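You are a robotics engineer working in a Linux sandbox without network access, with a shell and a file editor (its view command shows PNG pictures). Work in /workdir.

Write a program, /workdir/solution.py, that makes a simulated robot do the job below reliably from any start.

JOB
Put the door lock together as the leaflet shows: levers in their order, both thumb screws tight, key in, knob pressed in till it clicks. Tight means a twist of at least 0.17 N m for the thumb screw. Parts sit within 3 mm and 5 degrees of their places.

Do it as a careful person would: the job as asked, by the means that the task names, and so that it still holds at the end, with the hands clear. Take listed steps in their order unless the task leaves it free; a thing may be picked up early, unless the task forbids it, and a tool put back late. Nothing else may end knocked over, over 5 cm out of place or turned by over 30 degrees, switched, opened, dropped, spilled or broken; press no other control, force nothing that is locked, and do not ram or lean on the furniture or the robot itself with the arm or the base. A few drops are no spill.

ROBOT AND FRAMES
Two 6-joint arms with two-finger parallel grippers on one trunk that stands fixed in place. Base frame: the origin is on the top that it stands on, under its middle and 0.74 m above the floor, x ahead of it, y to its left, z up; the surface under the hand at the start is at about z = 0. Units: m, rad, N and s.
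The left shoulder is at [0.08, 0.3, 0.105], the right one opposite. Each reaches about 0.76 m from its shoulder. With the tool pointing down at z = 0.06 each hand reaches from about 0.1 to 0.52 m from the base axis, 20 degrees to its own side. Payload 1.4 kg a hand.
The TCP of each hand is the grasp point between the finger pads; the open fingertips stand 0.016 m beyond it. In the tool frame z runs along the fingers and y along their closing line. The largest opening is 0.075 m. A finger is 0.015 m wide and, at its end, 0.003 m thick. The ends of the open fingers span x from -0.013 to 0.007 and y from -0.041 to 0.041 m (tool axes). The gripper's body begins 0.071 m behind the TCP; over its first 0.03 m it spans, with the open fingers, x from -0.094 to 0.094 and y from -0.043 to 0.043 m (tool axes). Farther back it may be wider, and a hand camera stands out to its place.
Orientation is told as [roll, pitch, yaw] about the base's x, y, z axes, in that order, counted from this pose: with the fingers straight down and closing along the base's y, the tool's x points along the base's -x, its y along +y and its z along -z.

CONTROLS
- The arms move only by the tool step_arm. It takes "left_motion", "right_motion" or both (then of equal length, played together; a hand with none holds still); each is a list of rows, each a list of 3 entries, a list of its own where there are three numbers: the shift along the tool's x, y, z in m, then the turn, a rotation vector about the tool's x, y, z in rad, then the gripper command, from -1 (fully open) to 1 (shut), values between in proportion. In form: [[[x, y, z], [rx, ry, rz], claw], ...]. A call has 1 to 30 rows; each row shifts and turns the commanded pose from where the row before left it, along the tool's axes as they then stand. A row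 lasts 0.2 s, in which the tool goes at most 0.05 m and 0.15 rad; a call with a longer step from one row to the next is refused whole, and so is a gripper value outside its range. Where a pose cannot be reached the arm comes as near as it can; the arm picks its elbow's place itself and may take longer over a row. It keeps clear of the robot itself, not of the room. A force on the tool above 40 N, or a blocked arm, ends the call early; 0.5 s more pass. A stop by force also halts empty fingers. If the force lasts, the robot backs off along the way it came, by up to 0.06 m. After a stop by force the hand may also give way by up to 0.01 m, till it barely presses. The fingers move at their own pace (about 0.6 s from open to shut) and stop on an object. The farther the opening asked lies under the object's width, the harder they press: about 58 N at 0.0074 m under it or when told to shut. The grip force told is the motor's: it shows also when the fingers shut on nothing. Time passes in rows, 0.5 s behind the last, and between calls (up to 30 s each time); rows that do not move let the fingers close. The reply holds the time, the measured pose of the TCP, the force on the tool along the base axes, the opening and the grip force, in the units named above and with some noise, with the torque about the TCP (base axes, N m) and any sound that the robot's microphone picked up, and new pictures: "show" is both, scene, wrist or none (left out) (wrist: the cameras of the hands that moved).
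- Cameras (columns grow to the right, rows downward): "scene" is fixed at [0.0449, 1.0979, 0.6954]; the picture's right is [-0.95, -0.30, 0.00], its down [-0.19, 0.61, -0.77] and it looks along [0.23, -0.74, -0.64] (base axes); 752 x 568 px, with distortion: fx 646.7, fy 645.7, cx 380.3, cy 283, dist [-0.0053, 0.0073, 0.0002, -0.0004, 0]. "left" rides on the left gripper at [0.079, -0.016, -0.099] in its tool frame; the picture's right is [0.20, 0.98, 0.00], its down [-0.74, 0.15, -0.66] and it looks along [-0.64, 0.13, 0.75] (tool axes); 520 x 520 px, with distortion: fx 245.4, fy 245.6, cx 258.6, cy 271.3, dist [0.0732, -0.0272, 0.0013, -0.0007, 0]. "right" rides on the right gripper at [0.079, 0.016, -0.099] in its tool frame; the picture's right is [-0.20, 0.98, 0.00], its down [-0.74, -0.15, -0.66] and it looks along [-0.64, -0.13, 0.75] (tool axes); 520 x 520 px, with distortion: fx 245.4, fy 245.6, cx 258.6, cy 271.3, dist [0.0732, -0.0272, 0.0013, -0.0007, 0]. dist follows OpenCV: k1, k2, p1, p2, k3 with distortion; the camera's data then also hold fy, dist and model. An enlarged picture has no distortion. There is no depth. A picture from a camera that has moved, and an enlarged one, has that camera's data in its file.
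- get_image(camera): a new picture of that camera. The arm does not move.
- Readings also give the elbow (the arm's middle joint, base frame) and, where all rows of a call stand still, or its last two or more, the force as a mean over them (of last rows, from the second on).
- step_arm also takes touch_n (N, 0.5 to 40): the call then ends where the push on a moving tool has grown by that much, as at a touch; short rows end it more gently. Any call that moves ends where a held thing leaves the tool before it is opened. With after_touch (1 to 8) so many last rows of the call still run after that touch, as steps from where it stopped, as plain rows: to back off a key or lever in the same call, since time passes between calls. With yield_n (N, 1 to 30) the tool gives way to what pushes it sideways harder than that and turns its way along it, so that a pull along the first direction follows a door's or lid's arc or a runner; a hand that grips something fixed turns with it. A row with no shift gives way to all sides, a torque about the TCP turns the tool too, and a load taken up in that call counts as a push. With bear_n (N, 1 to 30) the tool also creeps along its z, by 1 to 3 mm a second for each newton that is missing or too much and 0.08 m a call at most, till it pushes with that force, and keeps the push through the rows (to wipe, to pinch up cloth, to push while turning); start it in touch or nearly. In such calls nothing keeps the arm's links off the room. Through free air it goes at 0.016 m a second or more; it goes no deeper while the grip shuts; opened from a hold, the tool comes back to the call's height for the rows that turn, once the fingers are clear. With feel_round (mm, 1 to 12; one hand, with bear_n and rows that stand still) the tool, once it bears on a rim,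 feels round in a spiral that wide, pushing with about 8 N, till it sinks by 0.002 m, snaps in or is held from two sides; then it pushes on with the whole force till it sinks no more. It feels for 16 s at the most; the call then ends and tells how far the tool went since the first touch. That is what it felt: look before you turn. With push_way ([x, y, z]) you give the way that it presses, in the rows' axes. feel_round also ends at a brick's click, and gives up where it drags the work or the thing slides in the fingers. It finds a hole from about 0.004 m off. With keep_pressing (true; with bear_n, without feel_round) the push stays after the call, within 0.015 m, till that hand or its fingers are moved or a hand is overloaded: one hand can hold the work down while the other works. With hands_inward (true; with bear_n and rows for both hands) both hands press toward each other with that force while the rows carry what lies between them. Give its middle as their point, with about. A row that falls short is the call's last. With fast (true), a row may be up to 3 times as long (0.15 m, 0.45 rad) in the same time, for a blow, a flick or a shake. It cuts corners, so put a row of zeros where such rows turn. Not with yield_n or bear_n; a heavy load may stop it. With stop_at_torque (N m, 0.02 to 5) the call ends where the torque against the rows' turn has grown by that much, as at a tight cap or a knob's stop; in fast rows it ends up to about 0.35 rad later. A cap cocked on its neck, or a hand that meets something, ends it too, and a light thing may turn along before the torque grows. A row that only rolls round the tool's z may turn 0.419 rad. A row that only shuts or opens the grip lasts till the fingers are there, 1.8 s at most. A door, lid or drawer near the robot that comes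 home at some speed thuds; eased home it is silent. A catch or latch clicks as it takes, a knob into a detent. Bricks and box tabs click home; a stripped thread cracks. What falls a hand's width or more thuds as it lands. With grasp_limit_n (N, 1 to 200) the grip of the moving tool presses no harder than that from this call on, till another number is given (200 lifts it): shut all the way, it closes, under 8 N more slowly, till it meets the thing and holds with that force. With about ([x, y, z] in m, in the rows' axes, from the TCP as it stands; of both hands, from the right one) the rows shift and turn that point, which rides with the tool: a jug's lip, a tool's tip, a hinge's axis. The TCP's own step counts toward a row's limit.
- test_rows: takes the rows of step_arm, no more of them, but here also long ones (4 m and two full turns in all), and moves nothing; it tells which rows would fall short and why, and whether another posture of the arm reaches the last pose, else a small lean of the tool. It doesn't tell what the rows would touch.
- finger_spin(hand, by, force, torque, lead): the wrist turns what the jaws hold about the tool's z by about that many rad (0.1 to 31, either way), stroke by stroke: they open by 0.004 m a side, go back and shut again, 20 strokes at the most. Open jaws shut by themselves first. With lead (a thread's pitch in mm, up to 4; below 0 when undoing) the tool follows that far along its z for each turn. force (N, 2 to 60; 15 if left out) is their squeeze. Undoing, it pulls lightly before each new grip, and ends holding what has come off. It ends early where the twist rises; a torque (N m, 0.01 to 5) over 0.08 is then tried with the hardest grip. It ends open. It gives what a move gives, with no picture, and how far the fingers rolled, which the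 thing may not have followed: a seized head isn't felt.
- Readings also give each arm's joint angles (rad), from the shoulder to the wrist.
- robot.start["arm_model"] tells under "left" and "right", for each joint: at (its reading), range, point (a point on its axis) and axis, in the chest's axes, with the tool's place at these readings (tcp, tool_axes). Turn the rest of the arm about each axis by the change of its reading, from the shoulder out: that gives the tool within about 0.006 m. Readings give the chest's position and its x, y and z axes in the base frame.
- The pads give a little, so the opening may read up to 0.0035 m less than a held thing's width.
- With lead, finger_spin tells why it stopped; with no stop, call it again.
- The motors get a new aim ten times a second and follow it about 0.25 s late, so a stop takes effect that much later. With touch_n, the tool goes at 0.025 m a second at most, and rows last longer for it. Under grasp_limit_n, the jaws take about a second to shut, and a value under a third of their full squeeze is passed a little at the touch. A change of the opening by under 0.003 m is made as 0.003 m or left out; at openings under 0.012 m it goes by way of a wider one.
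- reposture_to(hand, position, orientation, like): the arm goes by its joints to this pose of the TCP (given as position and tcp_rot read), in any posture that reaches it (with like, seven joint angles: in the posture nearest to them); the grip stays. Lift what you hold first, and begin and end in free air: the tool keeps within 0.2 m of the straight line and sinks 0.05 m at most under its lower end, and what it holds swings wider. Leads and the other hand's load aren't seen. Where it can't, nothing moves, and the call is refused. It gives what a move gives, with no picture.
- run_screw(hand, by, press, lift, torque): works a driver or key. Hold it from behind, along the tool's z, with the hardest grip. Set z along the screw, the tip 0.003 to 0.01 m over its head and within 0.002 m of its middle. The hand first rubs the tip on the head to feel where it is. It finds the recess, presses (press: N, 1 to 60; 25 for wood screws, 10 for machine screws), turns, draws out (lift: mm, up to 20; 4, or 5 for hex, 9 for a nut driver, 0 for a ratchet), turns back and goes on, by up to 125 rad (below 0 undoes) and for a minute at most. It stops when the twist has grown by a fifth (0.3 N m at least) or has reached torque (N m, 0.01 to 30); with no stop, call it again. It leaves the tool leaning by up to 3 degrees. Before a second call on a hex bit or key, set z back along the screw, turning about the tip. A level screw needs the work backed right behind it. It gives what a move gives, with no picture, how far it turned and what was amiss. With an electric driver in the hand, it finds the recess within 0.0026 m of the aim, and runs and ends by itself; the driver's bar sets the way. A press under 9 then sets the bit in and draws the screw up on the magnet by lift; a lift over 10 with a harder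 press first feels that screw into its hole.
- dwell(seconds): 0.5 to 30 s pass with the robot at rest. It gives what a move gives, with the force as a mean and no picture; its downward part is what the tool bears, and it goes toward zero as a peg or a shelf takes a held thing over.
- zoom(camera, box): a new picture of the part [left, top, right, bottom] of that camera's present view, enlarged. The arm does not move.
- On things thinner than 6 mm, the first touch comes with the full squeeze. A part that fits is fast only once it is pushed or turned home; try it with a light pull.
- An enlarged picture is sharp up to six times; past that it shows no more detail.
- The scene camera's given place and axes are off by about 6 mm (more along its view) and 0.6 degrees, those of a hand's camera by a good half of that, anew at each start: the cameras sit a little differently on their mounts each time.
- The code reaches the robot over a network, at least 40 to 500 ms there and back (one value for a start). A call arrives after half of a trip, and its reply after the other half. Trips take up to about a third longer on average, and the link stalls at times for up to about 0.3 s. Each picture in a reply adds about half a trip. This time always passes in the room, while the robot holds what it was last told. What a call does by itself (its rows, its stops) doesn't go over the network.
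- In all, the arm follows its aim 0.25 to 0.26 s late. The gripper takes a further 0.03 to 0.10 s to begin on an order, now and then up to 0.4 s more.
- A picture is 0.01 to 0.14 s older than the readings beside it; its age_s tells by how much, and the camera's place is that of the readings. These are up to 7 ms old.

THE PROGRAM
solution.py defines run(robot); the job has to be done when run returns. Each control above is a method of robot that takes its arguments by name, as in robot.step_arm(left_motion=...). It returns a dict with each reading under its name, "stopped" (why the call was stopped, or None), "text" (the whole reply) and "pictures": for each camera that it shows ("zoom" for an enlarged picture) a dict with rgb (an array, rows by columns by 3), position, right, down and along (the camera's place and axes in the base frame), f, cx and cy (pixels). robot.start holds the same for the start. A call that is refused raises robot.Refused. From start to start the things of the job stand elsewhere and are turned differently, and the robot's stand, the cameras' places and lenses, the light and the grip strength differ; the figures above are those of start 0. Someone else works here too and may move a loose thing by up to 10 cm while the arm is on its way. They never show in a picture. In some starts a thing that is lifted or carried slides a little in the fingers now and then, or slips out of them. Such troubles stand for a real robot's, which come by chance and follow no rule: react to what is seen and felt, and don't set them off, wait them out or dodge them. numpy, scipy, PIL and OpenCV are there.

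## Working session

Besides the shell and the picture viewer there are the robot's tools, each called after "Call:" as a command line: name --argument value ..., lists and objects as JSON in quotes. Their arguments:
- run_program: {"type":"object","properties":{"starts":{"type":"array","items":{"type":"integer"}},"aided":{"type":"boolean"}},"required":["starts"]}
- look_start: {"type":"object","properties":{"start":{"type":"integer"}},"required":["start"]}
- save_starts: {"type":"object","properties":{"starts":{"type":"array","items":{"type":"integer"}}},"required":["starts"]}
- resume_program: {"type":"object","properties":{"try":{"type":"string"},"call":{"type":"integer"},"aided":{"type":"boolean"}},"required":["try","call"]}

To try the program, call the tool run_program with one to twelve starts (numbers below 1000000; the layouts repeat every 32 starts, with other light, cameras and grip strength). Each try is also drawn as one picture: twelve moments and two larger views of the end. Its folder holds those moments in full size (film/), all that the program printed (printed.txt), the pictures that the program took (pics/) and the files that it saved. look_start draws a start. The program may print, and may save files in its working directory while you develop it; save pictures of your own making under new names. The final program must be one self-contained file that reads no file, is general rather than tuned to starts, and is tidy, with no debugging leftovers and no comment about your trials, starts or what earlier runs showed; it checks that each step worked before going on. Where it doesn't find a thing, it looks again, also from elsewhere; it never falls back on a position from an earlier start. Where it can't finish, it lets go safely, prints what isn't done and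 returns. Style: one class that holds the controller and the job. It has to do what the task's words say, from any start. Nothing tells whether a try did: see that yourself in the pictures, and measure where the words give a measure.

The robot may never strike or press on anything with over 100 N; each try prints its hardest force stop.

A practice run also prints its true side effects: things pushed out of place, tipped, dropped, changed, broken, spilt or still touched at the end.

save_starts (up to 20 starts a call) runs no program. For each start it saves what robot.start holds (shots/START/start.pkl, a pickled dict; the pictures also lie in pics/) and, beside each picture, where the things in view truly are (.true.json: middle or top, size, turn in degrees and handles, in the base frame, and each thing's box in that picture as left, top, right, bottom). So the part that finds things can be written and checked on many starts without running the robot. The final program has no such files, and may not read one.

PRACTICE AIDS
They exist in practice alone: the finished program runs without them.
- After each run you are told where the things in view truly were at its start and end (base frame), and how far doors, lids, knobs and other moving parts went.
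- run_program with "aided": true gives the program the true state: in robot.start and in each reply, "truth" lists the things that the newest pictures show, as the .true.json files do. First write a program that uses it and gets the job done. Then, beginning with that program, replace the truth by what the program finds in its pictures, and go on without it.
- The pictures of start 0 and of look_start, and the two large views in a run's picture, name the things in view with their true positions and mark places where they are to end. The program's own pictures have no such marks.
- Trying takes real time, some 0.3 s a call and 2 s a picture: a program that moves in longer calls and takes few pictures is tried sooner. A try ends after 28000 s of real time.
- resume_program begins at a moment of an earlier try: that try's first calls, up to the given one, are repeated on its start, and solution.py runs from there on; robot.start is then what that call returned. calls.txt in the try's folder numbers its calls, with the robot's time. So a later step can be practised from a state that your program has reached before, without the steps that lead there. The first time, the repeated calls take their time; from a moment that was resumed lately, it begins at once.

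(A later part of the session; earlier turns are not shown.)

```bash
cd /workdir && sed -n 1,290p src/p6_work.py
```

```text
    # ------------------------------------------------------------ choosing a grip

    def rate(self, name, tools, openings, rise):
        """What it costs to have the tool at a part in these poses, with these openings, and to come there from so far above."""
        cost = np.full(tools.shape[:-2], np.inf)
        openings = np.round(openings + np.zeros(cost.shape), 3)
        live = np.flatnonzero((tools[..., 2, 2] < -0.25) & (np.abs(tools[..., 2, 1]) < 0.45) & (tools[..., 2, 3] > TABLE))
        if len(live):
            tools, openings = tools.reshape(-1, 4, 4)[live], openings.ravel()[live]
            q, reached = self.solve(tools, margin=0.06)
            above, high = self.solve(pose(rise * Z) @ tools, q)
            room = np.zeros(len(live))
            for opening in np.unique(openings[reached & high]):
                some = reached & high & (openings == opening)
                room[some] = self.clearance(q[some], opening, [name], 0.005)
            edge = np.minimum(np.minimum(q, above) - self.limits[:, 0], self.limits[:, 1] - np.maximum(q, above))
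            strain = np.sum(np.maximum(1 - edge / 0.3, 0) ** 2, -1) + (lean_of(tools) / 0.45) ** 2
            strain += (np.maximum(0.02 - self.elbow_room(q), 0) / 0.01) ** 2
            strain += (np.maximum(2 * STRETCHED - q[:, 2], 0) / 0.15) ** 2 + (tools[:, 2, 1] / 0.15) ** 2
            cost.ravel()[live] = np.where(room > 0.4 * MM, strain + 2.5 * MM / np.maximum(room, 0.4 * MM), np.inf)
        return cost

    def takings(self, name, place, onward):
        """For each grip, the best way to take a part from a pose: its cost, the tool's pose and the jaws' slack.
        Where room is short, the jaws come down narrower, aslant, off the middle or less deep."""
        part = self.parts[name]
        tools, extra = (place @ part.turns)[:, None] @ part.grips, 0
        if len(part.turns) == 1:
            skews = pose(TIP * Z) @ spun(np.outer((0, -9, 9, -18, 18), X) * DEG) @ pose(-TIP * Z)
            tools = pose(np.outer((0, 1, 1, 2, 2), Z) * 1.5 * MM)[:, None] @ tools @ skews[:, None]
            extra = np.array([0, 1.5, 1.5, 3, 3])[:, None]
        elif name == 'knob':  # the jaws square up its spindle, however it has rolled
            rolls = np.arange(0, 360, 18)
            tools = (place @ spun(np.outer(rolls, Z) * DEG))[:, None] @ part.grips
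            extra = np.where((rolls % 90 > 0)[:, None] & (part.widths > 0.02), np.inf, 0)
        each = np.arange(len(part.grips))
        best = NS(cost=np.full(len(each), np.inf), tool=tools[0].copy(), slack=np.zeros(len(each)))
        tight = [(10, side * aside, up, price)
                 for aside, up, price in ((4, 0, 3), (4.5, 1.5, 5), (6, 1.5, 8), (8, 2, 12)) for side in (1, -1)]
        for slack, aside, up, price in [(14, 0, 0, 0), (6, 0, 0, 1.5)] + tight:
            if (best.cost + onward).min() > price + 5:
                tried = pose(up * MM * Z) @ tools @ pose(aside * MM * Y)
                gaps = (slack,) if aside else (slack, 2)  # the jaws need room to close, too
                costs = np.max([self.rate(name, tried, part.widths + gap * MM, 0.025) for gap in gaps], 0) + extra + price
                gain = costs.min(0) < best.cost
                best.cost[gain], best.tool[gain] = costs.min(0)[gain], tried[costs.argmin(0), each][gain]
                best.slack[gain] = slack * MM
        return best

    def screening(self, q, point):
        """From 0 to 1, how surely the arm at these joint angles hides a point from the scene camera."""
        tool, _, joints = self.arm(q)
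        links = [np.linspace(joints[:, i], joints[:, i + 1], 7, axis=1) for i in range(1, 5)]
        hand = carry(tool, np.array([(-44, 0, -130), (-60, 0, -85), (-20, 0, -85), (-15, 0, -50)]) * MM)
        way = unit(carry(self.stand, self.robot.start['pictures']['scene']['position']) - point)
        return np.interp(norm(np.cross(np.hstack(links + [hand]) - point, way)).min(1), (0.035, 0.06), (1, 0))

    def settings(self, name):
        """For each grip, the best way to let a part go in the lock: its cost and the part's pose."""
        part = self.parts[name]
        drops = np.array([0, 1.5, 3, 5] if name == 'spring' or 'lever' in name else [0]) * MM
        rise = pose(part.proud * Z * ('screw' in name))
        places = (pose(np.outer(drops, Z))[:, None] @ part.seat @ part.turns[::1 + len(part.turns) // 48]).reshape(-1, 4, 4)
        tools = rise @ places[:, None] @ part.grips
        costs = self.rate(name, tools, part.widths + self.berth(), self.entry(name, part.seat) + 0.008)
        costs += np.repeat(drops / 0.004, len(places) // len(drops))[:, None]
        costs += (np.maximum(lean_of(tools) - 40 * DEG, 0) / (7 * DEG)) ** 2  # a wrist that leans far cannot push straight down
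        if name in ('key', 'knob'):  # the camera has to see the stem past the head
            costs[:, (unit(part.grips[:, :3, :3] @ (79, -16, -106))[:, 2] > 0.87) & (part.grips[:, 2, 3] > 0.045)] = np.inf
        if name == 'knob' or 'screw' in name:
            aslant = np.isfinite(costs) & (lean_of(tools) > ASLANT)
            costs[aslant] += 6 * self.screening(self.solve(tools[aslant])[0], part.seat[:3, 3] + 0.01 * Z)
        return costs.min(0), places[costs.argmin(0)]

    def berth(self):
        """How much the jaws open to let a part go in the lock."""
        return 0.014 if 'cover' in self.seated else 0.005

    def entry(self, name, place):
        """How far above a pose a part is clear of everything."""
        heights = np.arange(0, 0.06, MM)
        near = self.room(carry(pose(np.outer(heights, Z)) @ place, self.parts[name].shape.skin), [name], 0.005).min(1) < 4.2 * MM
        return heights[near].max(initial=2 * MM) - MM

    def stages(self, name, rests):
        """Poses on a free spot of the board in which a part lies in one of these ways."""
        part, places = self.parts[name], []
        spots = np.mgrid[-0.36:0.37:0.015, -0.14:0.15:0.015, 0.003:0.004].reshape(3, -1).T
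        free = [distance(shape, carry(inv(place), spots), part.shape.size / 2 + 0.035)
                for shape, place in self.known(name) if shape is not self.fixed[1][0]]
        free = np.minimum(np.min(free, 0), ((0.4, 0.19) - np.abs(spots[:, :2])).min(1))
        handy = np.abs(norm(spots - self.foot[:3, 3]) - 0.33) / 5 + norm(spots) / 40
        spot = spots[np.argmax(free - handy)] * (1, 1, 0)
        for rest in rests:
            place = pose(spot - np.r_[(rest @ part.shape.middle)[:2], (part.shape.tree.data @ rest[2]).min() - 1.25 * MM], rest)
            places += list(nudged(place, np.outer(np.arange(0, 360, 30) * DEG, np.eye(6)[5]), spot))
        return np.array(places)

    def plan(self, name, failures, caught=False):
        """How to take a part and where to let it go: in the lock, or first on the board if no one grip serves for both.
        After failures other grips get their turn. Gives None if the hand cannot take the part."""
        part, place = self.parts[name], self.things[name][1]
        setting, goals = self.settings(name)
        if caught:  # a key that leans in the keyhole is taken by its bow's faces
            setting = np.where(part.widths < 0.01, np.minimum(setting, 10), np.inf)
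        ways = self.takings(name, place, setting)
        taking, tools = ways.cost + self.chance.random(len(ways.cost)) * 3 * failures, ways.tool
        final = caught or (ways.cost + setting + part.costs).min() < 14
        if not final:
            stages = self.stages(name, part.steady)
            between = self.rate(name, stages[:, None] @ part.grips, part.widths + 0.01, 0.025) + part.costs / 2
            onward = setting
            for _ in range(2):
                costs = between + (between + onward).min(1, keepdims=True) + 6
                onward = np.minimum(setting, costs.min(0))
            final = (taking + setting).min() <= (taking + costs.min(0)).min()
            if not final:
                setting, goals = costs.min(0), stages[costs.argmin(0)]
        total = taking + setting + part.costs
        for best in np.argsort(total)[:min(np.isfinite(total).sum(), 25)]:
            if self.allowed(np.array([self.above(tools[best], rise) for rise in (0.045, 0.02, 0)])):
                miss = twist_to(place @ part.turns @ part.grips[best], tools[best], tools[best, :3, 3])
                turned = place @ part.turns[norm(miss * (9, 9, 9, 1, 1, 1)).argmin()]
                return NS(name=name, place=turned, tool=tools[best], index=best, slack=ways.slack[best], goal=goals[best],
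                          final=final, clear=part.clear * max(1 - 0.1 * failures, 0.7))
        return None

    # ------------------------------------------------------------ taking and placing

    def shift(self, goal, pace=0.004, free=True):
        """Move the tool straight to a pose."""
        return self.glide(self.line_to(goal), pace, free)

    def settle(self, goal):
        """Move the tool straight to a pose in free air and bring it to rest exactly there."""
        self.shift(goal)
        for _ in range(3):
            self.shake(self.solve(goal, self.q)[0])
            if norm((self.tool() - goal)[:3, 3]) < 2 * MM:
                break

    def lift(self, rise):
        """Draw the hand straight up by a vector, making up for the sag under a load."""
        goal = pose(rise) @ self.tool()
        for _ in range(3):
            line = pose(np.outer(np.arange(1, 6) / 5, (goal - self.tool())[:3, 3])) @ self.tool()
            self.glide(self.solve(line, self.q, firm=0.3)[0], 0.005)
            if (goal - self.tool())[2, 3] < 4 * MM:
                break

    def above(self, tool, rise):
        """Joint angles with the tool so far above a pose, leaning if it must."""
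        return self.solve(pose(rise * Z) @ tool, self.solve(tool)[0], firm=0.2, margin=0.05)[0]

    def resight(self, view, name, expected, prior, others):
        """The fit of a part near an expected pose; `prior` holds the doubts in mm and degrees."""
        part = self.parts[name]
        shown = coiled(view, expected[:3, 3]) if name == 'spring' else view
        return track(shown, part.shape, expected, *prior, others)

    def grasp(self, plan):
        """Close the jaws on a part as planned, looking on the way down. Tells whether they hold it."""
        name, part = plan.name, self.parts[plan.name]
        place, tool, pad = plan.place, plan.tool, (TIP - 0.005) * Z
        grip, width = inv(part.grips[plan.index]), part.widths[plan.index]
        self.opening, self.clicked = min(width + plan.slack, WIDE), False
        if not self.travel(self.above(tool, 0.045)):
            return False
        self.anchor(self.look(place[:3, 3], 0.2))
        doubts = (3, 3, 0.1 if name == 'spring' else 1.5), (2, 2, 3)
        for rise in (0.014, 0.006):
            view = self.look(carry(place, part.shape.middle), part.shape.size / 2 + 0.025)
            fit = self.resight(view, name, place, doubts, self.in_the_way(view, name))
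            if fit.score < plan.clear:
                return False
            tool = nudged(tool, twist_to(place, fit.pose, carry(tool, pad)) * (1, 1, 1, 0, 0, 1), carry(tool, pad))
            place = fit.pose
            self.note(name, place)
            self.settle(pose(rise * Z) @ tool)
        self.shift(tool, 0.003, False)
        lying = inv(self.tool()) @ place
        self.set_fingers(0)
        if not self.gripping(width):
            self.let_go(width + plan.slack)
            return False
        ball = width > 0.045  # the jaws square up anything else
        grip = nudged(grip, twist_to(grip, lying, pad) * (1, 0, 1, ball, 1, ball), pad)
        self.held = NS(name=name, shape=part.shape, grip=grip, axis=grip[:3, 2], width=width,
                       foot=0 * Z, sag=0.0, score=0.0, sunk=False)
        self.forget(name)
        return True

    def take(self, plan):
        """Pick a part up and learn how the arm sags under it. Tells whether it is in the hand."""
        if not self.grasp(plan):
            return False
        unloaded, way = self.bias, plan.place[:3, 2] if plan.name == 'key' and plan.place[2, 2] > 0.9 else Z
        self.lift((self.entry(plan.name, self.tool() @ self.held.grip) + 0.016) * way)
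        self.settle(self.tool())
        self.held.sag = self.bias - unloaded
        return self.holding()

    def straighten(self, plan):
        """Set the key upright where it leans in the keyhole, and let it down. Tells whether the jaws got hold of it."""
        if self.grasp(plan):
            seat, self.held.sunk = self.parts['key'].seat, True
            self.shift(pose(4 * MM * Z) @ seat @ inv(self.held.grip), 0.002, False)
            self.dip(self.over(seat, -3 * MM)[1])
            self.probe(seat)
        return self.holding()

    def gripping(self, width):
        """Whether the jaws have stopped on something about so wide."""
        return abs(self.gap + MM - width) < min(4 * MM, width / 2)

    def holding(self):
        return self.held is not None and self.gripping(self.held.width)

    def holding_fast(self):
        """Whether the part still sits in the jaws about as it was taken."""
        return self.holding() and self.held.grip[:3, 2] @ self.held.axis > np.cos(SWING)

    def let_go(self, opening):
        """Slacken the arm, open the jaws, a little at first so that nothing rolls off, and draw the hand up."""
        self.bias = self.bias - (self.held.sag if self.held else 0)
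        if self.holding():
            self.play(np.linspace(self.command, self.q + self.bias, 4)[1:])
            self.note(self.held.name, self.tool() @ self.held.grip)
            self.set_fingers(self.held.width + 0.005)
        if opening > self.opening + MM:
            self.set_fingers(max(opening, self.gap + 0.004))
        self.held = None
        self.lift(0.03 * Z)

    def see_grip(self, view, doubts):
        """Measure how the part sits in the hand, with ever wider doubts (mm, degrees) while it seems to have slid."""
        held, tool, best = self.held, view.pose @ inv(self.lens()), None
        others = [(shape, inv(tool) @ place) for shape, place in self.in_the_way(view, held.name)]
        least = self.parts[held.name].clear
        for shift, angle in doubts:
            prior = (shift, 0.3, 0.1 if held.name == 'spring' else shift), (1 + angle / 3, angle, 1 + angle / 3)
            fit = self.resight(altered(view, pose=self.lens()), held.name, held.grip, prior, others)
            best = fit if best is None or fit.score > 1.2 * best.score else best
            if best.score > max(1.3 * least, 0.8 * held.score):
                break
        if best.score > least:
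            held.grip, held.score = best.pose, best.score

    def see_held(self):
        """Take a close look at the part in the hand."""
        shape = self.held.shape
        self.see_grip(self.look(carry(self.tool() @ self.held.grip, shape.middle), shape.size / 2 + 0.015), ((2, 4), (5, 10)))

    def see_twice(self, near):
        """Measure how a part held aslant sits in the hand. The hand camera alone tells its lean poorly, and its turn worse."""
        held, part, place = self.held, self.parts[self.held.name], self.tool() @ self.held.grip
        far, entered = self.overlook(carry(place, 0.01 * Z)), (place - part.seat)[2, 3] < part.sill + MM
        rolls = (0, -10, 10, -20, 20) if held.name == 'knob' and not entered else (0,)
        for views in ([far, near], [near])[far is None:]:
            found = self.locate(held.name, views, place @ spun(np.outer(rolls, Z) * DEG))
            if found is not None:
                others = self.in_the_way(views[0], held.name)
                fit = refine(views[0], held.shape, found, spread(0.3, (0.3, 0.3, 8)), others, (2, 1, 0.7))
                if fit.score > part.clear:  # too little of an entered spindle shows to tell its turn anew
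                    held.grip = inv(self.tool()) @ fit.pose @ spun(entered * turn_of(inv(fit.pose) @ place) * Z)
                    return

    def see_lock(self, view):
        """Correct the arm's model for the present posture by the lock alone, or by the board where the cover hides it."""
        veiled = self.held and self.held.name == 'cover'
        marks, shown = joined(self.fixed if veiled else self.lock(), self.tool()[:3, 3], 0.2), view
        if self.held:
            edges = outline(self.held.shape, view.pose @ inv(self.lens()) @ self.held.grip, view.pose[:3, 3])[0]
            shown = blanked(view, view.mask, edges, 1.3 * px_per_mm(view, marks.middle) + 2)
        fit = refine(shown, marks, np.eye(4), spread(1.5, 0.5), self.apart_from(view, marks), (3, 1.5, 1, 0.7), self.local)
        seen = fit.score > 0.3 and norm(carry(inv(fit.pose) @ self.local, marks.middle) - marks.middle) < 5 * MM
        if seen:
            self.local, view.pose = inv(fit.pose) @ self.local, inv(fit.pose) @ view.pose
        self.blind = 0 if seen else self.blind + 1
        if self.blind > 20:
            raise Stuck('the lock is no longer seen in its place')
        return seen

    def see_board(self):
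        """Note how the board lies under the case, which has some play between its battens."""
        view, marks = self.look(self.case.middle, 0.12), joined(self.fixed[1:], self.case.middle, 0.2)
        if self.see_lock(view):
            play = spread((1, 1, 0.01), (0.005, 0.005, 0.5))
            fit = refine(view, marks, np.eye(4), play, self.apart_from(view, marks), (2, 1, 0.7))
```

```bash
cd /workdir && sed -n 290,540p src/p6_work.py; cat src/p7_job.py
```

```text
            fit = refine(view, marks, np.eye(4), play, self.apart_from(view, marks), (2, 1, 0.7))
            if fit.score > 0.4:
                self.fixed[1:] = [(shape, fit.pose @ place) for shape, place in self.fixed[1:]]

    def watch(self):
        """See the lock and the part in the hand in one picture; gives the part's pose."""
        held, view = self.held, self.look(self.case.middle, 0.12)
        aslant = held.name == 'knob' or 'screw' in held.name and lean_of(held.grip) > ASLANT
        if not (aslant or held.sunk or held.name == 'spring'):
            self.see_grip(view, ((0.7, 1), (2.5, 4)))
        self.see_lock(view)
        if aslant and not held.sunk:
            self.see_twice(view)
        return self.tool() @ held.grip

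    def over(self, goal, level, q=None):
        """Joint angles that put the held part's foot so far over its goal; only shoulder and wrist are moved for it."""
        q, free, weight = np.array(self.q if q is None else q), (SHOULDER + WRIST) > 0, np.array([1, 1, 1, 0.005, 0.005, 0.05])
        for _ in range(3):
            tool, axes, points = self.arm(q, self.way)
            at = carry(tool @ self.held.grip, self.held.foot)
            miss = twist_to(tool @ self.held.grip, pose(level * Z) @ goal, at)
            q[free] += np.linalg.lstsq(self.jacobian(axes, points, at)[:, free] * weight[:, None], miss * weight, rcond=None)[0]
        return q

    def height(self, goal):
        """How far the held part's foot is seen to stand above its goal."""
        return (carry(self.watch(), self.held.foot) - carry(goal, self.held.foot))[2]

    def line_up(self, goal, sill):
        """Trim the wrist till the shoulder's arc takes the held part through the point so far above its goal."""
        held = self.held
        for trim in range(9):
            height = self.height(goal)
            if not self.holding_fast():
                return
            q = self.over(goal, sill)
            meets = self.arm(np.where(SHOULDER, q, self.q), self.way)[0] @ held.grip
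            if norm((carry(meets, held.sole) - carry(goal, held.sole))[:, :2]).max() > (0.3 + 0.07 * trim) * MM:
                self.shake(q, WRIST)
            elif height < sill + 7 * MM:
                return
            if not sill + 1.5 * MM < height < sill + 7 * MM and not self.dip(self.over(goal, sill + 4 * MM)[1], True):
                return

    def sink(self, goal, sill, doubt):
        """Lower the held part by stages, jiggling it where it catches. Gives the height at which it stays, 0 if it is in."""
        held, height, caught = self.held, self.height(goal), 0
        tips = (carry(goal, held.foot) - carry(goal @ inv(held.grip), TIP * Z))[2]  # below a lever, they land on the one before
        proud = max(self.parts[held.name].proud, tips)
        for _ in range(12):
            level = max(min(height - 6 * MM, sill - 3 * MM), proud - 3 * MM)
            free = self.dip(self.over(goal, level)[1])
            height, before = self.height(goal), height
            caught = 0 if free else 1 if height < before - 2 * MM else caught + 1
            held.sunk = held.name in ('key', 'knob') and height < 0.018
            if height < proud + (-MM, 0.8 * MM, 1.6 * MM + doubt)[caught]:
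                return 0.0
            if caught == 2 or not self.holding_fast():
                break
            if caught:
                self.shake(self.over(goal, height), WRIST, False, 4, 0.015)
            else:
                self.shake(self.over(goal, max(height - 3 * MM, 0)), WRIST, False)
        return height

    def probe(self, goal):
        """Feel for the recess with the key's tip, resting its shank on one side of the keyhole after another."""
        first = height = self.height(goal)
        for trial in range(12):
            if height < max(1.5 * MM, min(first - 2.2 * MM, 2.5 * MM)):
                break
            aim = pose(3 * MM * turn(2.4 * trial * Z)[:, 0]) @ goal
            for _ in range(2):
                self.dip(self.over(aim, min(height, 4 * MM) + 1.5 * MM)[1], True)
            self.shake(self.over(aim, height), WRIST, False, 3)
            self.dip(self.over(aim, -3 * MM)[1])
            height = self.height(goal)

    def lower(self, goal, misses):
        """Lower the held part to a pose from above, lining it up by sight. Tells whether it got there.
        Where it catches, it is tried on a spiral round the pose, which goes on after so many earlier misses."""
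        held, part = self.held, self.parts[self.held.name]
        heights = carry(goal, held.shape.skin)[:, 2]
        held.sole = held.shape.skin[heights < heights.min() + 2 * MM]
        held.foot, sill = (held.sole.min(0) + held.sole.max(0)) / 2, part.sill - (goal - part.seat)[2, 3]
        square = pose(0.016 * Z * (held.name == 'knob')) @ goal  # the shoulder's arc leans the part, except here
        for _ in range(3):
            if not self.holding_fast():
                return False
            grip = held.grip
            level = max(sill, self.entry(held.name, goal) - 2 * MM) + 0.009
            hover = self.over(goal, level, self.solve(square @ inv(grip), self.q)[0])
            self.glide(hover[None], 0.005)
            self.shake(hover)
            self.watch()
            if norm(turn_of(held.grip @ inv(grip))) < 3 * DEG:
                break
        aim, rim = goal, sill - 4 * MM
        for attempt in range(5):
            lead = part.lead * (1 + attempt / 3)
            self.line_up(pose(lead * np.sign(sill - rim)) @ aim, sill)
            if not self.holding_fast():
                break
            sill = self.sink(pose(-lead) @ aim, sill, 0.3 * MM * attempt)
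            if held.name == 'key' and sill < 6 * MM:
                self.probe(goal)
                return True
            if not sill:
                return True
            aim = pose(0.5 * MM * (misses + attempt) ** 0.6 * turn(2.4 * (misses + attempt) * Z)[:, 0]) @ goal
            self.dip(self.over(aim, sill + 4 * MM)[1], True)
        return False

    def insert(self, goal):
        """Bring the held part to a pose, starting over where it jams. Tells whether it got there."""
        held = self.held
        for misses in (0, 4, 8):
            if self.travel(self.above(goal @ inv(held.grip), self.entry(held.name, goal) + 0.018)) and self.holding():
                self.anchor(self.look(self.case.middle, 0.16), 4, 1.5)
                self.see_held()
                if self.lower(goal, misses):
                    return True
            if not self.holding():
                break
            held.sunk = False
            self.lift((self.entry(held.name, self.tool() @ held.grip) + 0.012) * Z)
            if held.name == 'knob' or not self.holding_fast():  # a jam swings the knob's ball in the jaws
                break
        return False

    def put_down(self, goal=None):
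        """Set the held part down on the board and let it go, in the handiest pose if none is given."""
        held, part = self.held, self.parts[self.held.name]
        if goal is None:
            steady = (self.stages(held.name, part.steady)[:, None] @ part.turns).reshape(-1, 4, 4)
            stages = np.vstack([self.stages(held.name, [(self.tool() @ held.grip)[:3, :3]]), steady])
            costs = self.rate(held.name, stages @ inv(held.grip), held.width + 0.01, 0.025)
            costs[:-len(steady)] += 50  # as it is held, if no steady way is within reach
            goal = stages[costs.argmin()]
        if any(self.holding() and self.travel(self.above(goal @ inv(held.grip), 0.03)) for _ in range(2)):
            self.anchor(self.look(goal[:3, 3], 0.2))
            self.see_held()
            self.settle(pose(0.009 * Z) @ goal @ inv(held.grip))
            self.shift(pose(-2 * MM * Z) @ goal @ inv(held.grip), 0.002, False)
        elif self.holding():  # there is no way there: straight down instead
            drops = pose(np.outer(np.arange(0, 0.3, 2 * MM), -Z)) @ self.tool()
            self.shift(drops[(self.room(carry(drops @ held.grip, held.shape.skin), most=MM).min(1) <= 0).argmax()], 0.004, False)
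        self.let_go(held.width + 0.018)

    def locate(self, name, views, guesses):
        """The pose of a part that fits best to some views, starting from each guess; or None."""
        part, found = self.parts[name], []
        for place in guesses:
            prior, scores = spread(1.5, 2, part.sway), []
            for k, view in enumerate(views + views[:-1]):
                shown = coiled(view, place[:3, 3]) if name == 'spring' else view
                fit = refine(shown, part.shape, place, prior, self.in_the_way(view, name), (3, 1.5, 1, 0.7)[k // len(views):])
                place, prior = fit.pose, loosened(fit.info, spread(0.3, 0.2, part.sway))
                scores.append(fit.score)
            found.append((np.mean(scores[-len(views):]), place))
        score, place = max(found, key=lambda each: each[0])
        return place if score > part.clear else None

    def sits(self, name, proud, leeway):
        """Look whether a part sits in its place, or at most so far above it; in doubt, look from other sides too."""
        part, views, place = self.parts[name], [], None
        middle, left = carry(part.seat, part.shape.middle), self.things[name][1] if name in self.things else part.seat
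        seat = part.seat @ part.turns[norm(twist_to(part.seat @ part.turns, left, middle)[:, 3:]).argmin()]
        guesses = seat, left, pose(0.004 * Z) @ seat
        if name == 'spring':  # or it leans on the latch bolt
            guesses = seat, nudged(seat, np.array([0, 0, 0, 0, -27 * DEG, 0]), middle - 0.013 * X)
        elif name == 'key':
            guesses = [seat, left, *leaning_keys(), *seat @ spun(np.outer((-50, -30, -15, 15, 30, 50), Z) * DEG)]
        for attempt in range(3):
            view = self.view_of(middle, 0.2, 0.12, 35, views, [name]) if attempt else self.look(self.case.middle, 0.12)
            if view and (self.anchor(view) if attempt else self.see_lock(view)):
                views.append(view)
                place = self.locate(name, views, guesses)
                if place is not None:
                    self.note(name, place)
                    miss = twist_to(seat, place, middle)
                    miss[2] -= np.clip(miss[2], -2.5 * MM * (name == 'cover'), proud)  # its rim looks like the case's
                    miss *= (0.55, 0.55, 1, 0.5, 0.5, 1) if name == 'key' else 1  # it leans in its hole
                    miss[0] *= 0.4 if name == 'spring' else 1  # its ends are seen poorly, and are hemmed in
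                    tilt = norm(np.cross(seat[:3, 2], place[:3, 2])) if part.fold == np.inf else norm(miss[3:])
                    sure = name != 'key' or len(views) > 1  # one view mistakes its height for a lean
                    if norm(miss[:3]) < 2.2 * MM * leeway and tilt < 4 * DEG * leeway and sure:
                        self.note(name, pose(np.clip((place - seat)[2, 3], 0, proud) * Z) @ seat)
                        return True
        if place is None:
            self.forget(name)
        return False

    def make_room(self):
        """Slide the latch bolt forward if it has been pushed back into the spring's room."""
        name, views = 'latch bolt', []
        seat = self.parts[name].seat
        for failures in range(3):
            view = self.view_of(seat[:3, 3], 0.2, 0.12, 15, views, [name])
            if not (view and self.anchor(view)):
                continue
            views.append(view)
            place = self.locate(name, [view], pose(np.outer((0, -3, -6, -10), X) * MM) @ seat)
            if place is None:
                continue
            back = (seat - place)[0, 3]
            if back < MM:
                break
            self.note(name, pose(-back * X) @ seat)
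            plan = self.plan(name, failures)
            if plan and plan.final and self.grasp(plan):
                tool = pose((back + MM) * X) @ self.tool()
                self.shift(tool, 0.001, False)
                self.shake(self.solve(tool, self.q)[0], WRIST, False)
                self.let_go(self.held.width + 0.01)
        self.note(name, seat)

    def fit_part(self, name):
        """Put a part in its place, finding it again and taking it anew where that is needed."""
        part, last, failures = self.parts[name], None, 0
        for _ in range(10):
            if name not in self.things:
                part.sure = part.clear * max(1.2, 1 + 0.2 * failures)
                self.find_parts(last)
            if name not in self.things:
                raise Stuck(f'the {name} was not found')
            if name == 'spring':
                self.make_room()
            place = self.things[name][1]
            caught = name == 'key' and norm(carry(place, 0.023 * Z) - EYE) < 0.007  # its bit is under the cover
            plan, last = self.plan(name, failures, caught), carry(place, part.shape.middle)
            taken = plan is not None and (self.straighten(plan) if caught else self.take(plan))
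            if taken and not plan.final:
                self.put_down(plan.goal)
            elif caught or taken and (self.insert(plan.goal) or name == 'key' and not self.holding()):
                if self.held:
                    self.let_go(self.held.width + self.berth())
                if self.sits(name, part.proud + 2 * MM * (part.proud > 2 * MM), min(1 + 0.15 * failures, 1.4)):
                    self.seated.append(name)
                    self.see_board()
                    return
            elif self.holding():
                self.put_down()
            else:
                self.forget(name)
                if self.held:
                    self.let_go(WIDE / 2)
            failures += not taken or plan.final
            last = self.tool()[:3, 3] if taken else last
        raise Stuck(f'the {name} would not go into its place')

    # ------------------------------------------------------------ tightening and pressing

    def upright(self, tip):
        """The tool's pose with the fingers straight down, their tips at a point and the wrist unrolled."""
        tools = pose(tip + TIP * Z) @ spun(np.outer(np.arange(0, 360, 5) * DEG, Z)) @ spun(np.pi * Y)
        q, reached = self.solve(tools)
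        return tools[np.argmin(np.abs(q[:, 5]) + 9 * ~reached)]

    def come_over(self, tool, opening):
        """Bring the empty hand to rest just above a pose at the lock, checking by sight."""
        self.opening = opening
        if not any(self.travel(self.above(tool, rise)) for rise in (0.03, 0.04)):
            raise Stuck('the hand found no way to the lock')
        self.anchor(self.look(self.case.middle, 0.15))
        self.settle(pose(0.014 * Z) @ tool)
        self.see_lock(self.look(self.case.middle, 0.12))
        self.settle(pose(0.005 * Z) @ tool)

    def tighten(self, name):
        """Turn a screw down in strokes till the jaws slip on its head with enough twist. Tells whether it got tight."""
        arc = self.upright(carry(self.parts[name].seat, 0.0167 * Z)) @ spun(np.outer(np.linspace(-1.65, 1.65, 34), Z))
        self.come_over(arc[0], 0.034)
        self.shift(arc[0], 0.003, False)
        path, twists, idle, squeeze, tight = self.solve(arc)[0], [0.0], [], 40, False
        for stroke in range(24):
            if stroke:
                self.set_fingers(0, grasp_limit_n=squeeze if stroke > 2 else 15)
            self.glide(path[1:], 0.04, False)
            stopped = self.reply['stopped']
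            (twists if stroke else idle).append(self.reply['left_wrist_torque'][2])  # idle strokes show the arm's own friction
            self.set_fingers(0.034, grasp_limit_n=200)
            friction = np.mean(np.abs(idle))
            tight = stroke > 3 and sorted(twists)[-2] - friction > TIGHT
            if tight or stopped:
                break
            squeeze += 8 * bool(TIGHT / 2 < twists[-1] - friction < TIGHT)
            self.glide(path[-2::-1], 0.042, False)
            idle.append(self.reply['left_wrist_torque'][2])
            self.shake(path[0])
        self.lift(0.03 * Z)
        return tight

    def press(self, name):
        """Press on a part's top with the fingertips, ever harder, till it clicks. Tells whether it did."""
        shape, place = self.things[name]
        tool = self.upright(carry(place, shape.high[2] * Z))
        self.come_over(tool, 0.012)
        self.shift(pose(-2 * MM * Z) @ tool, 0.002, False)
        rest = self.command
        _, axes, points = self.arm(self.q)
        give = -self.jacobian(axes, points, carry(tool, TIP * Z))[2] / STIFFNESS
        for force in range(8, 37, 4):
            if not self.play(np.linspace(self.command, rest + force * give, 5)[1:]) or self.clicked:
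                break
        if not self.astray:
            self.play(np.linspace(self.command, rest, 9)[1:])
        self.lift(0.025 * Z)
        return self.clicked

    # ------------------------------------------------------------ the job

    def recheck(self, name, proud=0.0):
        """Look whether a part still sits in its place, and put it right if it does not."""
        if not self.sits(name, proud, 1.4):
            self.seated.remove(name)
            self.fit_part(name)

    def fasten(self, name):
        """Tighten a screw that is set in; set it in anew if it does not take."""
        for _ in range(3):
            if self.tighten(name):
                self.note(name, self.parts[name].seat)
                return
            self.recheck(name, 7 * MM)
        raise Stuck(f'the {name} would not get tight')

    def click_in(self, name):
        """Press a part till it has been heard to click."""
        if not (self.clicked or self.press(name) or self.press(name)):
            raise Stuck(f'the {name} did not click')

    def withdraw(self):
        """Set down what the hand holds and take the hand away from the lock."""
        if self.holding():
            self.lift((self.entry(self.held.name, self.tool() @ self.held.grip) + 0.012) * Z)
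            self.put_down()
        self.held = None
        self.travel(self.home)

    def work(self):
        """Do the steps of the leaflet in their order."""
        steps = [(f'put in the {name}', self.fit_part, name) for name in self.parts]
        steps[-2:-2] = [(f'tighten the {name}', self.fasten, name) for name in ('first screw', 'second screw')]
        steps += [('press the knob in', self.click_in, 'knob'), ('check the key', self.recheck, 'key')]
        try:
            self.find_lock()
            self.find_leaflet()
            self.find_parts()
            while steps:
                _, step, name = steps[0]
                step(name)
                steps.pop(0)
            print('The lock is put together.')
        except (Stuck, self.robot.Refused, ValueError) as trouble:
            print(f'Stopped: {trouble}. Not done: ' + ', '.join(step[0] for step in steps) + '.')
        try:
            self.withdraw()
        except (self.robot.Refused, ValueError) as trouble:
            print(f'The hand could not be taken away: {trouble}.')


def run(robot):
    Locksmith(robot).work()
```

```bash
cd /workdir && cat src/p0_head.py; cat src/p4_ctrl.py
```

```text
"""Puts the door lock together with the left arm, guided by its hand camera.

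Things are found by fitting their known edges to the pictures. The lock case is the frame of reference
(origin under its middle, x toward the bolt ends, z up); each sight of it also corrects the arm's model.
"""
from functools import lru_cache
from types import SimpleNamespace as NS

import cv2
import numpy as np
from scipy import ndimage
from scipy.spatial import cKDTree
from scipy.spatial.transform import Rotation

MM, DEG = 1e-3, np.pi / 180
X, Y, Z = np.eye(3)


# ---------------------------------------------------------------- poses

def unit(v):
    v = np.asarray(v, float)
    return v / np.maximum(np.linalg.norm(v, axis=-1, keepdims=True), 1e-12)


def norm(v):
    return np.linalg.norm(v, axis=-1)


def turn(vector):
    vector = np.array(vector, float)
    return Rotation.from_rotvec(vector.reshape(-1, 3)).as_matrix().reshape(vector.shape + (3,))


def turn_of(p):
    return Rotation.from_matrix(p[..., :3, :3].reshape(-1, 3, 3)).as_rotvec().reshape(p.shape[:-2] + (3,))


def pose(place=(0, 0, 0), axes=np.eye(3)):
    out = np.zeros(np.broadcast_shapes(np.shape(place)[:-1], np.shape(axes)[:-2]) + (4, 4))
    out[..., :3, :3], out[..., :3, 3], out[..., 3, 3] = axes, place, 1
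    return out


def spun(vector):
    return pose(axes=turn(vector))


def inv(p):
    back = np.swapaxes(p[..., :3, :3], -1, -2)
    return pose(-(back @ p[..., :3, 3:])[..., 0], back)


def carry(p, points):
    """Points given in a pose's frame (or in each of several poses), in the outer frame."""
    points = np.asarray(points)
    return points @ np.swapaxes(p[..., :3, :3], -1, -2) + (p[..., None, :3, 3] if points.ndim > 1 else p[..., :3, 3])


def nudged(p, twist, pivot):
    """The pose turned about a pivot and shifted, both in the outer frame."""
    return pose(pivot + twist[..., :3], turn(twist[..., 3:])) @ pose(-pivot) @ p


def twist_to(p, q, pivot):
    """The twist about a pivot that takes pose p to pose q."""
    change = pose(-pivot) @ q @ inv(p) @ pose(pivot)
    return np.concatenate([change[..., :3, 3], turn_of(change)], -1)


def lean_of(tool):
    """The angle between a tool's fingers and straight down."""
    return np.arccos(np.clip(-tool[..., 2, 2], -1, 1))


def squared_up(axes):
    u, _, v = np.linalg.svd(axes)
    return u @ v


def spread(shift, angle, most=np.inf):
    """An information matrix from standard deviations in mm and degrees, each up to a limit."""
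    return np.diag(np.minimum(np.r_[np.broadcast_to(shift, 3) * MM, np.broadcast_to(angle, 3) * DEG], most) ** -2.0)


def loosened(info, doubt):
    """What a fit tells about the same pose in another view, given the doubt between the views."""
    return np.linalg.inv(3 * np.linalg.inv(info) + np.linalg.inv(doubt))


# ---------------------------------------------------------------- the robot at work

JOINTS = [0, 1, 3, 4, 5, 6]
MID = np.array([0, 0.4, 1.5, 1.2, 1.57, 0])
SHOULDER, WRIST = np.array([(0, 1, 0, 0, 0, 0), (0, 0, 0, 1, 1, 1)])
DRAG = np.array([5, 14, 14, 10, 12, 12]) * 1e-3  # how far a moving joint trails its command
SHAKE = np.array([7, 18, 18, -13, 15, 14]) * 1e-3  # a change of command that just frees a resting joint
STIFFNESS = np.array([80, 80, 80, 10, 10, 10])  # N m a radian
STRETCHED = 0.35  # below this angle of the elbow the arm is all but straight, and follows steps of the tool poorly
ASLANT = 25 * DEG  # a round part held at more than this lean needs a second view
SWING = 18 * DEG  # a part that has swung this far in the jaws is set down and taken anew
WIDE = 0.075
TIGHT = 0.21  # the twist (N m) from which a screw counts as tight, with room for the reading's noise
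FIELD = np.array([(0.07, -0.1), (0.65, 0.84)])  # the part of the table that is searched
REACH = 0.59  # how far from its shoulder the left arm searches, except past the board's left end
# About the room that the robot keeps between its hand and itself: centres in the tool's frame, and radii.
BALLS = np.array([(0, 45, 5, 19), (0, -45, 5, 19), (-74, 42, -85, 56), (-74, -42, -85, 56),
                  (-22, 42, -75, 56), (-22, -42, -75, 56), (77, -16, -99, 30), (-44, 0, -170, 40)]) * MM
# Likely size of the arm's flaws. Per joint: offset, gain, give under weight, play; then the stand's and camera's pose.
FLAWS = np.array([[40, 30, 30, 40, 30, 50], [3, 8, 8, 10, 4, 3], [1, 20, 20, 150, 150, 10], [3, 1, 1, 1, 1.5, 1.5],
                  [30, 30, 10, 15, 25, 50], [3.5, 3.5, 3.5, 5, 5, 5]]) * 1e-3


class Stuck(Exception):
    """The job cannot go on."""


class Locksmith:
    """Controls the left arm and does the job with it. Poses are 4 x 4 matrices in the lock's frame, q are joint angles."""

    def __init__(self, robot):
        self.robot, self.chance = robot, np.random.default_rng(0)
        start = robot.start
        model = start['arm_model']['left']
        chest = pose(start['chest position'], np.array(start['chest axes']).T)
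        self.rest, self.limits = np.array(model['at'])[JOINTS], np.array(model['range'])[JOINTS]
        self.limits[2, 0] = STRETCHED
        self.axes = unit(np.array(model['axis'])[JOINTS]) @ chest[:3, :3].T
        self.points = carry(chest, np.array(model['point'])[JOINTS])
        self.flange = chest @ pose(model['tcp'], squared_up(np.array(model['tool_axes']).T))
        self.screws = np.zeros((6, 4, 4))
        self.screws[:, :3, :3] = np.cross(np.eye(3), self.axes[:, None])
        self.screws[:, :3, 3] = np.cross(self.points, self.axes)
        self.stand, self.local, self.flaws, self.sightings = pose((0, 0, TABLE)), np.eye(4), np.zeros((6, 6)), []
        self.way, self.bias, self.opening, self.held, self.blind = np.zeros(6), np.zeros(6), WIDE, None, 0
        self.clicked = self.astray = False
        self.read(start)
        self.command = self.home = self.q
        self.mount = inv(self.chain(self.q)[0]) @ pose_of(start['pictures']['left'])
        self.mount_seen, self.scene, self.foot = (np.zeros(6), np.zeros((6, 6))), None, None
        self.fingers = [finger_shape(side) for side in (1, -1)]
        self.body = block(-95, 10, -45, 45, -101, -68)
        self.case = build(case_solids(), pitch=1.8)
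        self.parts, self.things, self.merits, self.fixed, self.seated = lock_parts(), {}, {}, [], []
        self.bounds, self.floor = [], 0.09  # the hand keeps high up till it is known what lies on the table

    # ------------------------------------------------------------ the arm's model

    def chain(self, q):
        """The tool's pose and the joints' axes and points, as the arm itself reckons them."""
        link, axes, points = np.eye(4), [], []
        for i, screw in enumerate(self.screws):
            angle = (q[..., i] - self.rest[i])[..., None, None]
            link = link @ (np.eye(4) + np.sin(angle) * screw + (1 - np.cos(angle)) * (screw @ screw))
            axes.append(link[..., :3, :3] @ self.axes[i])
            points.append(carry(link, self.points[i]))
        return link @ self.flange, np.stack(axes, -2), np.stack(points, -2)

    def arm(self, q, way=0, flaws=None):
        """The same as they truly lie in the lock's frame, by the flaws known so far."""
        offset, gain, give, play, stand, _ = np.moveaxis(self.flaws if flaws is None else flaws, -2, 0)
        tool, axes, points = self.chain(q)
        lever = np.sum(np.cross(points - carry(tool, (-0.04, 0, -0.09))[..., None, :], Z) * axes, -1)
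        tool, axes, points = self.chain(q + offset + gain * (q - MID) + give * lever + play * way)
        stand = self.local @ self.stand @ pose(stand[..., :3], turn(stand[..., 3:]))
        return stand @ tool, axes @ np.swapaxes(stand[..., :3, :3], -1, -2), carry(stand, points)

    def tool(self):
        """The tool's true pose."""
        return self.arm(self.q, self.way)[0]

    def lens(self, flaws=None):
        """The camera's true pose on the hand."""
        mount = (self.flaws if flaws is None else flaws)[..., 5, :]
        return nudged(self.mount, mount, self.mount[:3, 3])

    @staticmethod
    def jacobian(axes, points, at):
        """How each joint shifts and turns a point on the hand."""
        return np.swapaxes(np.concatenate([np.cross(axes, at[..., None, :] - points), axes], -1), -1, -2)

    def solve(self, goals, seed=None, model=None, firm=1.0, margin=0.03):
        """Joint angles for tool poses and whether they reach them; with `firm` < 1 the tool's lean may give way."""
        model = model or self.arm
        if seed is None:
            _, axes, points = model(MID)
            out = carry(goals, (-0.044, 0, -0.165)) - points[0]
            heading = np.arctan2(np.sum(out * axes[1], -1), out @ np.cross(axes[1], Z))
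            side = (turn(heading[..., None] * Z) @ axes[1])[..., None, :] @ goals[..., :3, :3]
            seed = MID + heading[..., None] * np.eye(6)[0] * np.sign(axes[0, 2])
            seed[..., 5] = np.arctan2(side[..., 0, 0], side[..., 0, 1]) * -np.sign(axes[5, 2])
        low, high = self.limits[:, 0] + margin, self.limits[:, 1] - margin
        q, weight = np.clip(seed + np.zeros(goals.shape[:-2] + (6,)), low, high), np.repeat([1, 0.2 * firm], 3)
        for _ in range(16):
            tool, axes, points = model(q)
            miss = np.concatenate([(goals - tool)[..., :3, 3], turn_of(goals @ inv(tool))], -1) * weight
            if np.abs(miss).max() < 1e-6:
                break
            rates = self.jacobian(axes, points, tool[..., :3, 3]) * weight[:, None]
            for _ in range(2):
                back = np.swapaxes(rates, -1, -2)
                step = np.linalg.solve(back @ rates + 1e-5 * np.eye(6), back @ miss[..., None])[..., 0]
                rates = rates * ~((q <= low) & (step < 0) | (q >= high) & (step > 0))[..., None, :]
            q = np.clip(q + step / np.maximum(np.abs(step).max(-1, keepdims=True) / 0.4, 1), low, high)
        return q, norm(miss) < 0.3 * MM

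    def calibrate(self):
        """Fit the arm's flaws to all sightings of the lock and of the fingers."""
        q, way, seen, pivot, weight = (np.array(v) for v in zip(*self.sightings[:12], *self.sightings[12:][-60:]))
        for _ in range(3):
            trials = self.flaws + np.vstack([np.zeros(36), 1e-5 * np.eye(36)]).reshape(37, 1, 6, 6)
            miss = twist_to(self.arm(q, way, trials)[0] @ self.lens(trials), seen, pivot)
            miss = (weight @ miss[..., None])[..., 0]
            miss = (miss / np.sqrt(1 + np.sum(miss[0] ** 2, -1, keepdims=True) / 30)).reshape(37, -1)
            rates, prior = (miss[0] - miss[1:]) / 1e-5, np.diag(FLAWS.ravel() ** -2.0)
            pull = -prior @ self.flaws.ravel()
            prior[30:, 30:] += self.mount_seen[1]
            pull[30:] += self.mount_seen[1] @ (self.mount_seen[0] - self.flaws[5])
            self.flaws = self.flaws + np.linalg.solve(rates @ rates.T + prior, rates @ miss[0] + pull).reshape(6, 6)

    # ------------------------------------------------------------ moving

    def read(self, reply):
        """Take in the readings of a reply, and any click that it tells of."""
        self.reply, self.q = reply, np.array(reply['left_joint angles'])[JOINTS]
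        self.gap = reply['left_finger_gap']
        self.clicked |= any(sound in reply.get('text', '').partition('heard')[2] for sound in ('click', 'snap'))

    def rows(self, line):
        """The steps of the tool between joint angles."""
        tools = self.chain(np.array(line))[0]
        steps = inv(tools[:-1]) @ tools[1:]
        return [[step[:3, 3].tolist(), spin.tolist(), 1 - 2 * self.opening / WIDE] for step, spin in zip(steps, turn_of(steps))]

    def play(self, commands, **limits):
        """Send joint commands, one a row. Tells whether all were carried out."""
        line = [self.command]
        for command in np.clip(commands, self.limits[:, 0] + 0.002, self.limits[:, 1] - 0.002):
            line += list(np.linspace(line[-1], command, int(self.stride(line[-1], command) / 0.045) + 2)[1:])
        for first in range(0, len(line) - 1, 30):
            self.read(self.robot.step_arm(left_motion=self.rows(line[first:first + 31]), **limits))
            self.command = line[first:first + 31][-1]
            if self.reply['stopped'] or 'out of reach' in self.reply['text']:
                self.command, self.astray = self.q + self.bias, True
                return False
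        return True

    def stride(self, a, b):
        """The length of a step between joint angles: the tool's shift, or its turn at 0.32 m a radian."""
        step = inv(self.chain(a)[0]) @ self.chain(b)[0]
        return np.maximum(norm(step[..., :3, 3]), 0.32 * norm(turn_of(step)))

    def resync(self):
        """After the robot has changed its own command, give it a known one. This needs free air."""
        command = np.clip(self.q + self.bias, self.limits[:, 0] + 0.01, self.limits[:, 1] - 0.01)
        tool = self.chain(command)[0]
        angles = Rotation.from_matrix(tool[:3, :3] * (-1, 1, -1)).as_euler('xyz')
        try:
            self.read(self.robot.reposture_to(hand='left', position=tool[:3, 3].tolist(), orientation=angles.tolist(),
                                              like=np.insert(command, 2, 0).tolist()))
            self.command, self.astray = command, False
        except self.robot.Refused:
            pass

    def glide(self, path, pace, free=True, **limits):
        """Follow joint angles at so many m a row, leading each joint by its drag. In free air, learn its sag."""
        path = np.vstack([self.q, path])
        rows = np.r_[0, np.cumsum(self.stride(path[:-1], path[1:]) / pace + 1e-9)]
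        times = np.linspace(0, rows[-1], int(np.ceil(rows[-1])) + 1)
        line = np.stack([np.interp(times, rows, column) for column in path.T], 1)
        lead = np.tanh(np.diff(line, axis=0) / 0.002)
        lead = np.vstack([lead[:1], (lead[1:] + lead[:-1]) / 2, lead[-1:]])
        done = self.play(line + self.bias + DRAG * lead, **limits)
        self.way = np.where(np.abs(lead[-1]) > 0.5, np.sign(lead[-1]), self.way)
        if done and free:
            self.learn(path[-1], 0.35 * (np.abs(lead[-1]) > 0.9))
        return done

    def learn(self, aim, gain):
        """Take up a share of each joint's miss, and most of what friction cannot account for."""
        miss = aim - self.q
        beyond = np.sign(miss) * np.maximum(np.abs(miss) - np.where(gain, 0.007, 1.5 * DRAG), 0)
        self.bias = self.bias + gain * miss + beyond * (1 - gain)

    def shake(self, aim, joints=1, free=True, size=2.3, press=0.0):
        """Bring joints to rest at their aims by a dying quiver, which takes the friction out. Else the shoulder only presses."""
        sizes = np.linspace(size, 1, 8) * (-1) ** np.arange(8)
        still = np.where(SHOULDER, self.q + self.bias + press, self.command)
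        self.play(np.where(joints, aim + self.bias, still) + np.outer(np.r_[sizes, 0], SHAKE * joints))
        self.way = self.way * (1 - joints)
        if free:
            self.learn(np.where(joints, aim, self.q), (0.4 + 0.3 * WRIST) * joints)

    def dip(self, angle, free=False):
        """Turn the shoulder alone, which raises or lowers the hand along a true arc. Tells whether nothing held it back."""
        start, way = self.q, np.sign(angle - self.q[1])
        lead = self.bias[1] + way * DRAG[1]
        end = self.q[1] + lead
        while (angle - self.q[1]) * way > 0.003:
            ahead = (end - lead - self.q[1]) * way
            if ahead > 0.02 or self.reply['stopped']:
                return False
            end += way * np.clip((angle - self.q[1]) * way, 0.006, 0.1 if free else max(0.026 - ahead, 0.006))
            command = np.where(SHOULDER, end, self.command)
            self.play(np.linspace(self.command, command, int(norm(command - self.command) / 0.012) + 2)[1:])
            top, now, meant = self.chain(np.array([start, self.q, np.where(SHOULDER, self.q, start)]))[0][:, 2, 3]
            if top - now < 0.6 * (top - meant) - MM and not free:
                return False  # a leaning wrist gives way instead
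        return True

    def line_to(self, goal, count=6):
        """Joint angles along the straight way of the tool to a pose."""
        here = self.tool()
        way = twist_to(here, goal, here[:3, 3])
        return self.solve(nudged(here, np.outer(np.arange(1, count + 1) / count, way), here[:3, 3]), self.q, margin=0.01)[0]

    def set_fingers(self, opening, **limits):
        self.opening = float(np.clip(opening, 0, WIDE))
        self.play([self.command] * 3, **limits)

    # ------------------------------------------------------------ keeping clear

    def known(self, *skip):
        """All things (shape, pose) that are known to lie on the table."""
        return self.fixed + [thing for name, thing in self.things.items() if name not in skip]

    def room(self, points, skip=(), most=0.03, floor=TABLE):
        """How far points lie from the table and the known things, up to a limit."""
        flat = points.reshape(-1, 3)
        out, low, high = np.minimum(flat[:, 2] - floor, most), flat.min(0), flat.max(0)
        for shape, place in self.known(*skip) + self.bounds:
            middle = carry(place, shape.middle)
            if norm(np.maximum(np.maximum(low - middle, middle - high), 0)) < shape.size / 2 + most:
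                out = np.minimum(out, distance(shape, carry(inv(place), flat), most))
        return out.reshape(points.shape[:-1])

    def clearance(self, q, opening, skip=(), most=0.012, load=None):
        """The least room round the hand, the wrist and a load (points in the tool's frame) at joint angles."""
        tool, axes, points = self.arm(q)
        hand = hand_points(round(opening, 3))
        wrist = np.stack([points[..., 3, :], points[..., 4, :] + 0.03 * axes[..., 4, :], points[..., 5, :]], -2)
        fine, out = hand[:, 3] < 6 * MM, self.room(wrist, skip, 0.045 + most, self.floor).min(-1) - 0.045
        for some in (hand[fine], hand[~fine]):
            room = self.room(carry(tool, some[:, :3]), skip, most + some[:, 3].max(), self.floor)
            out = np.minimum(out, (room - some[:, 3]).min(-1))
        if load is not None:
            out = np.minimum(out, self.room(carry(tool, load), skip, most).min(-1))
        return np.minimum(out, most)

    def elbow_room(self, q):
        """About how far the hand keeps from the shoulder, the upper arm and the robot's pole."""
        tool, _, points = self.chain(q)
        balls, foot, out = carry(tool, BALLS[:, :3]), self.points[0] * (1, 1, 0), np.inf
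        for a, b, radius in ((foot, foot + 0.08 * Z, 0.06), (points[..., 1:2, :], points[..., 2:3, :], 0.03),
                             (0 * X, 0.4 * Z - 0.2 * X, 0.05)):
            share = np.clip(np.sum((balls - a) * (b - a), -1) / norm(b - a) ** 2, 0, 1)[..., None]
            out = np.minimum(out, (norm(balls - a - share * (b - a)) - BALLS[:, 3]).min(-1) - radius)
        return out

    def allowed(self, path):
        """Whether the robot would follow these joint angles; it is asked only where the hand comes near its body."""
        if self.elbow_room(path).min() > 0.025:
            return True
        line = np.vstack([self.command, path[::-1][::1 + len(path) // 30][::-1] + self.bias])
        return 'fall short' not in self.robot.test_rows(left_motion=self.rows(line))['text']

    def ways_to(self, goal):
        """Paths to joint angles, from the straight one to ever higher and wider ones."""
        ends = np.array([self.q, goal])
        tools, _, points = self.arm(ends)
        out = (tools[:, :3, 3] - points[:, 0]) * (1, 1, 0)
        easier = unit(out) * (np.clip(norm(out), 0.27, np.maximum(norm(out) - 0.06, 0.3)) - norm(out))[:, None]
        for height in (-1, 0.05, 0.07, 0.09, 0.115, 0.14, 0.17, 0.21):
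            for drawn in (0 * easier, easier)[:1 + (height > 0.06)]:
                rise = np.maximum(height - tools[:, 2, 3], 0)[:, None] * Z
                midway = 0.5 * rise + drawn * (norm(out) < 0.27)[:, None] / 4
                via = self.solve(pose([midway, rise + drawn]) @ tools, ends, firm=0.2)[0]
                marks = np.array([ends[0], via[0, 0], via[1, 0], via[1, 1], via[0, 1], ends[1]])
                counts = (self.stride(marks[:-1], marks[1:]) / 0.012).astype(int) + 2
                yield np.vstack([marks[:1]] + [np.linspace(a, b, n)[1:] for a, b, n in zip(marks, marks[1:], counts)])

    def travel(self, goal):
        """Go to joint angles by the lowest way that keeps clear of everything, also of things that may have been moved."""
        if np.abs(self.bias).max() > (0.15 if self.held else 0.03):  # more than sag: the reckoning of the command has drifted
            self.bias, self.astray = np.zeros(6) + (self.held.sag if self.held else 0), True
        if self.astray:
            self.resync()
        self.local, best = np.eye(4), None
        load = carry(self.held.grip, thinned(self.held.shape.skin, 5 * MM)) if self.held else None
        for path in self.ways_to(goal):
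            room = self.clearance(path, max(self.gap, self.opening), most=0.025, load=load)
            gone = np.r_[0, np.cumsum(self.stride(path[:-1], path[1:]))]
            left, lowest = gone[-1] - gone, carry(self.arm(path)[0], TIP * Z[None] if load is None else load)[..., 2].min(1)
            spare = min((room - np.minimum(np.minimum(room[0] + 0.15 * gone, room[-1] + 0.15 * left) - MM, 0.014)).min(),
                        (lowest - np.minimum(np.minimum(lowest[0] + 0.3 * gone, lowest[-1] + 0.3 * left) - 0.01, 0.04)).min())
            if (best is None or spare > best[0]) and spare > -0.03 and self.allowed(path[1:]):
                best = spare, path, np.minimum(0.004 + 1.3 * room, 0.012 + 0.6 * np.minimum(gone, left))
                if spare >= 0:
                    break
        return best is not None and self.glide(best[1][1:], np.clip(best[2][1:], 0.005, 0.028 if self.held else 0.038))
```

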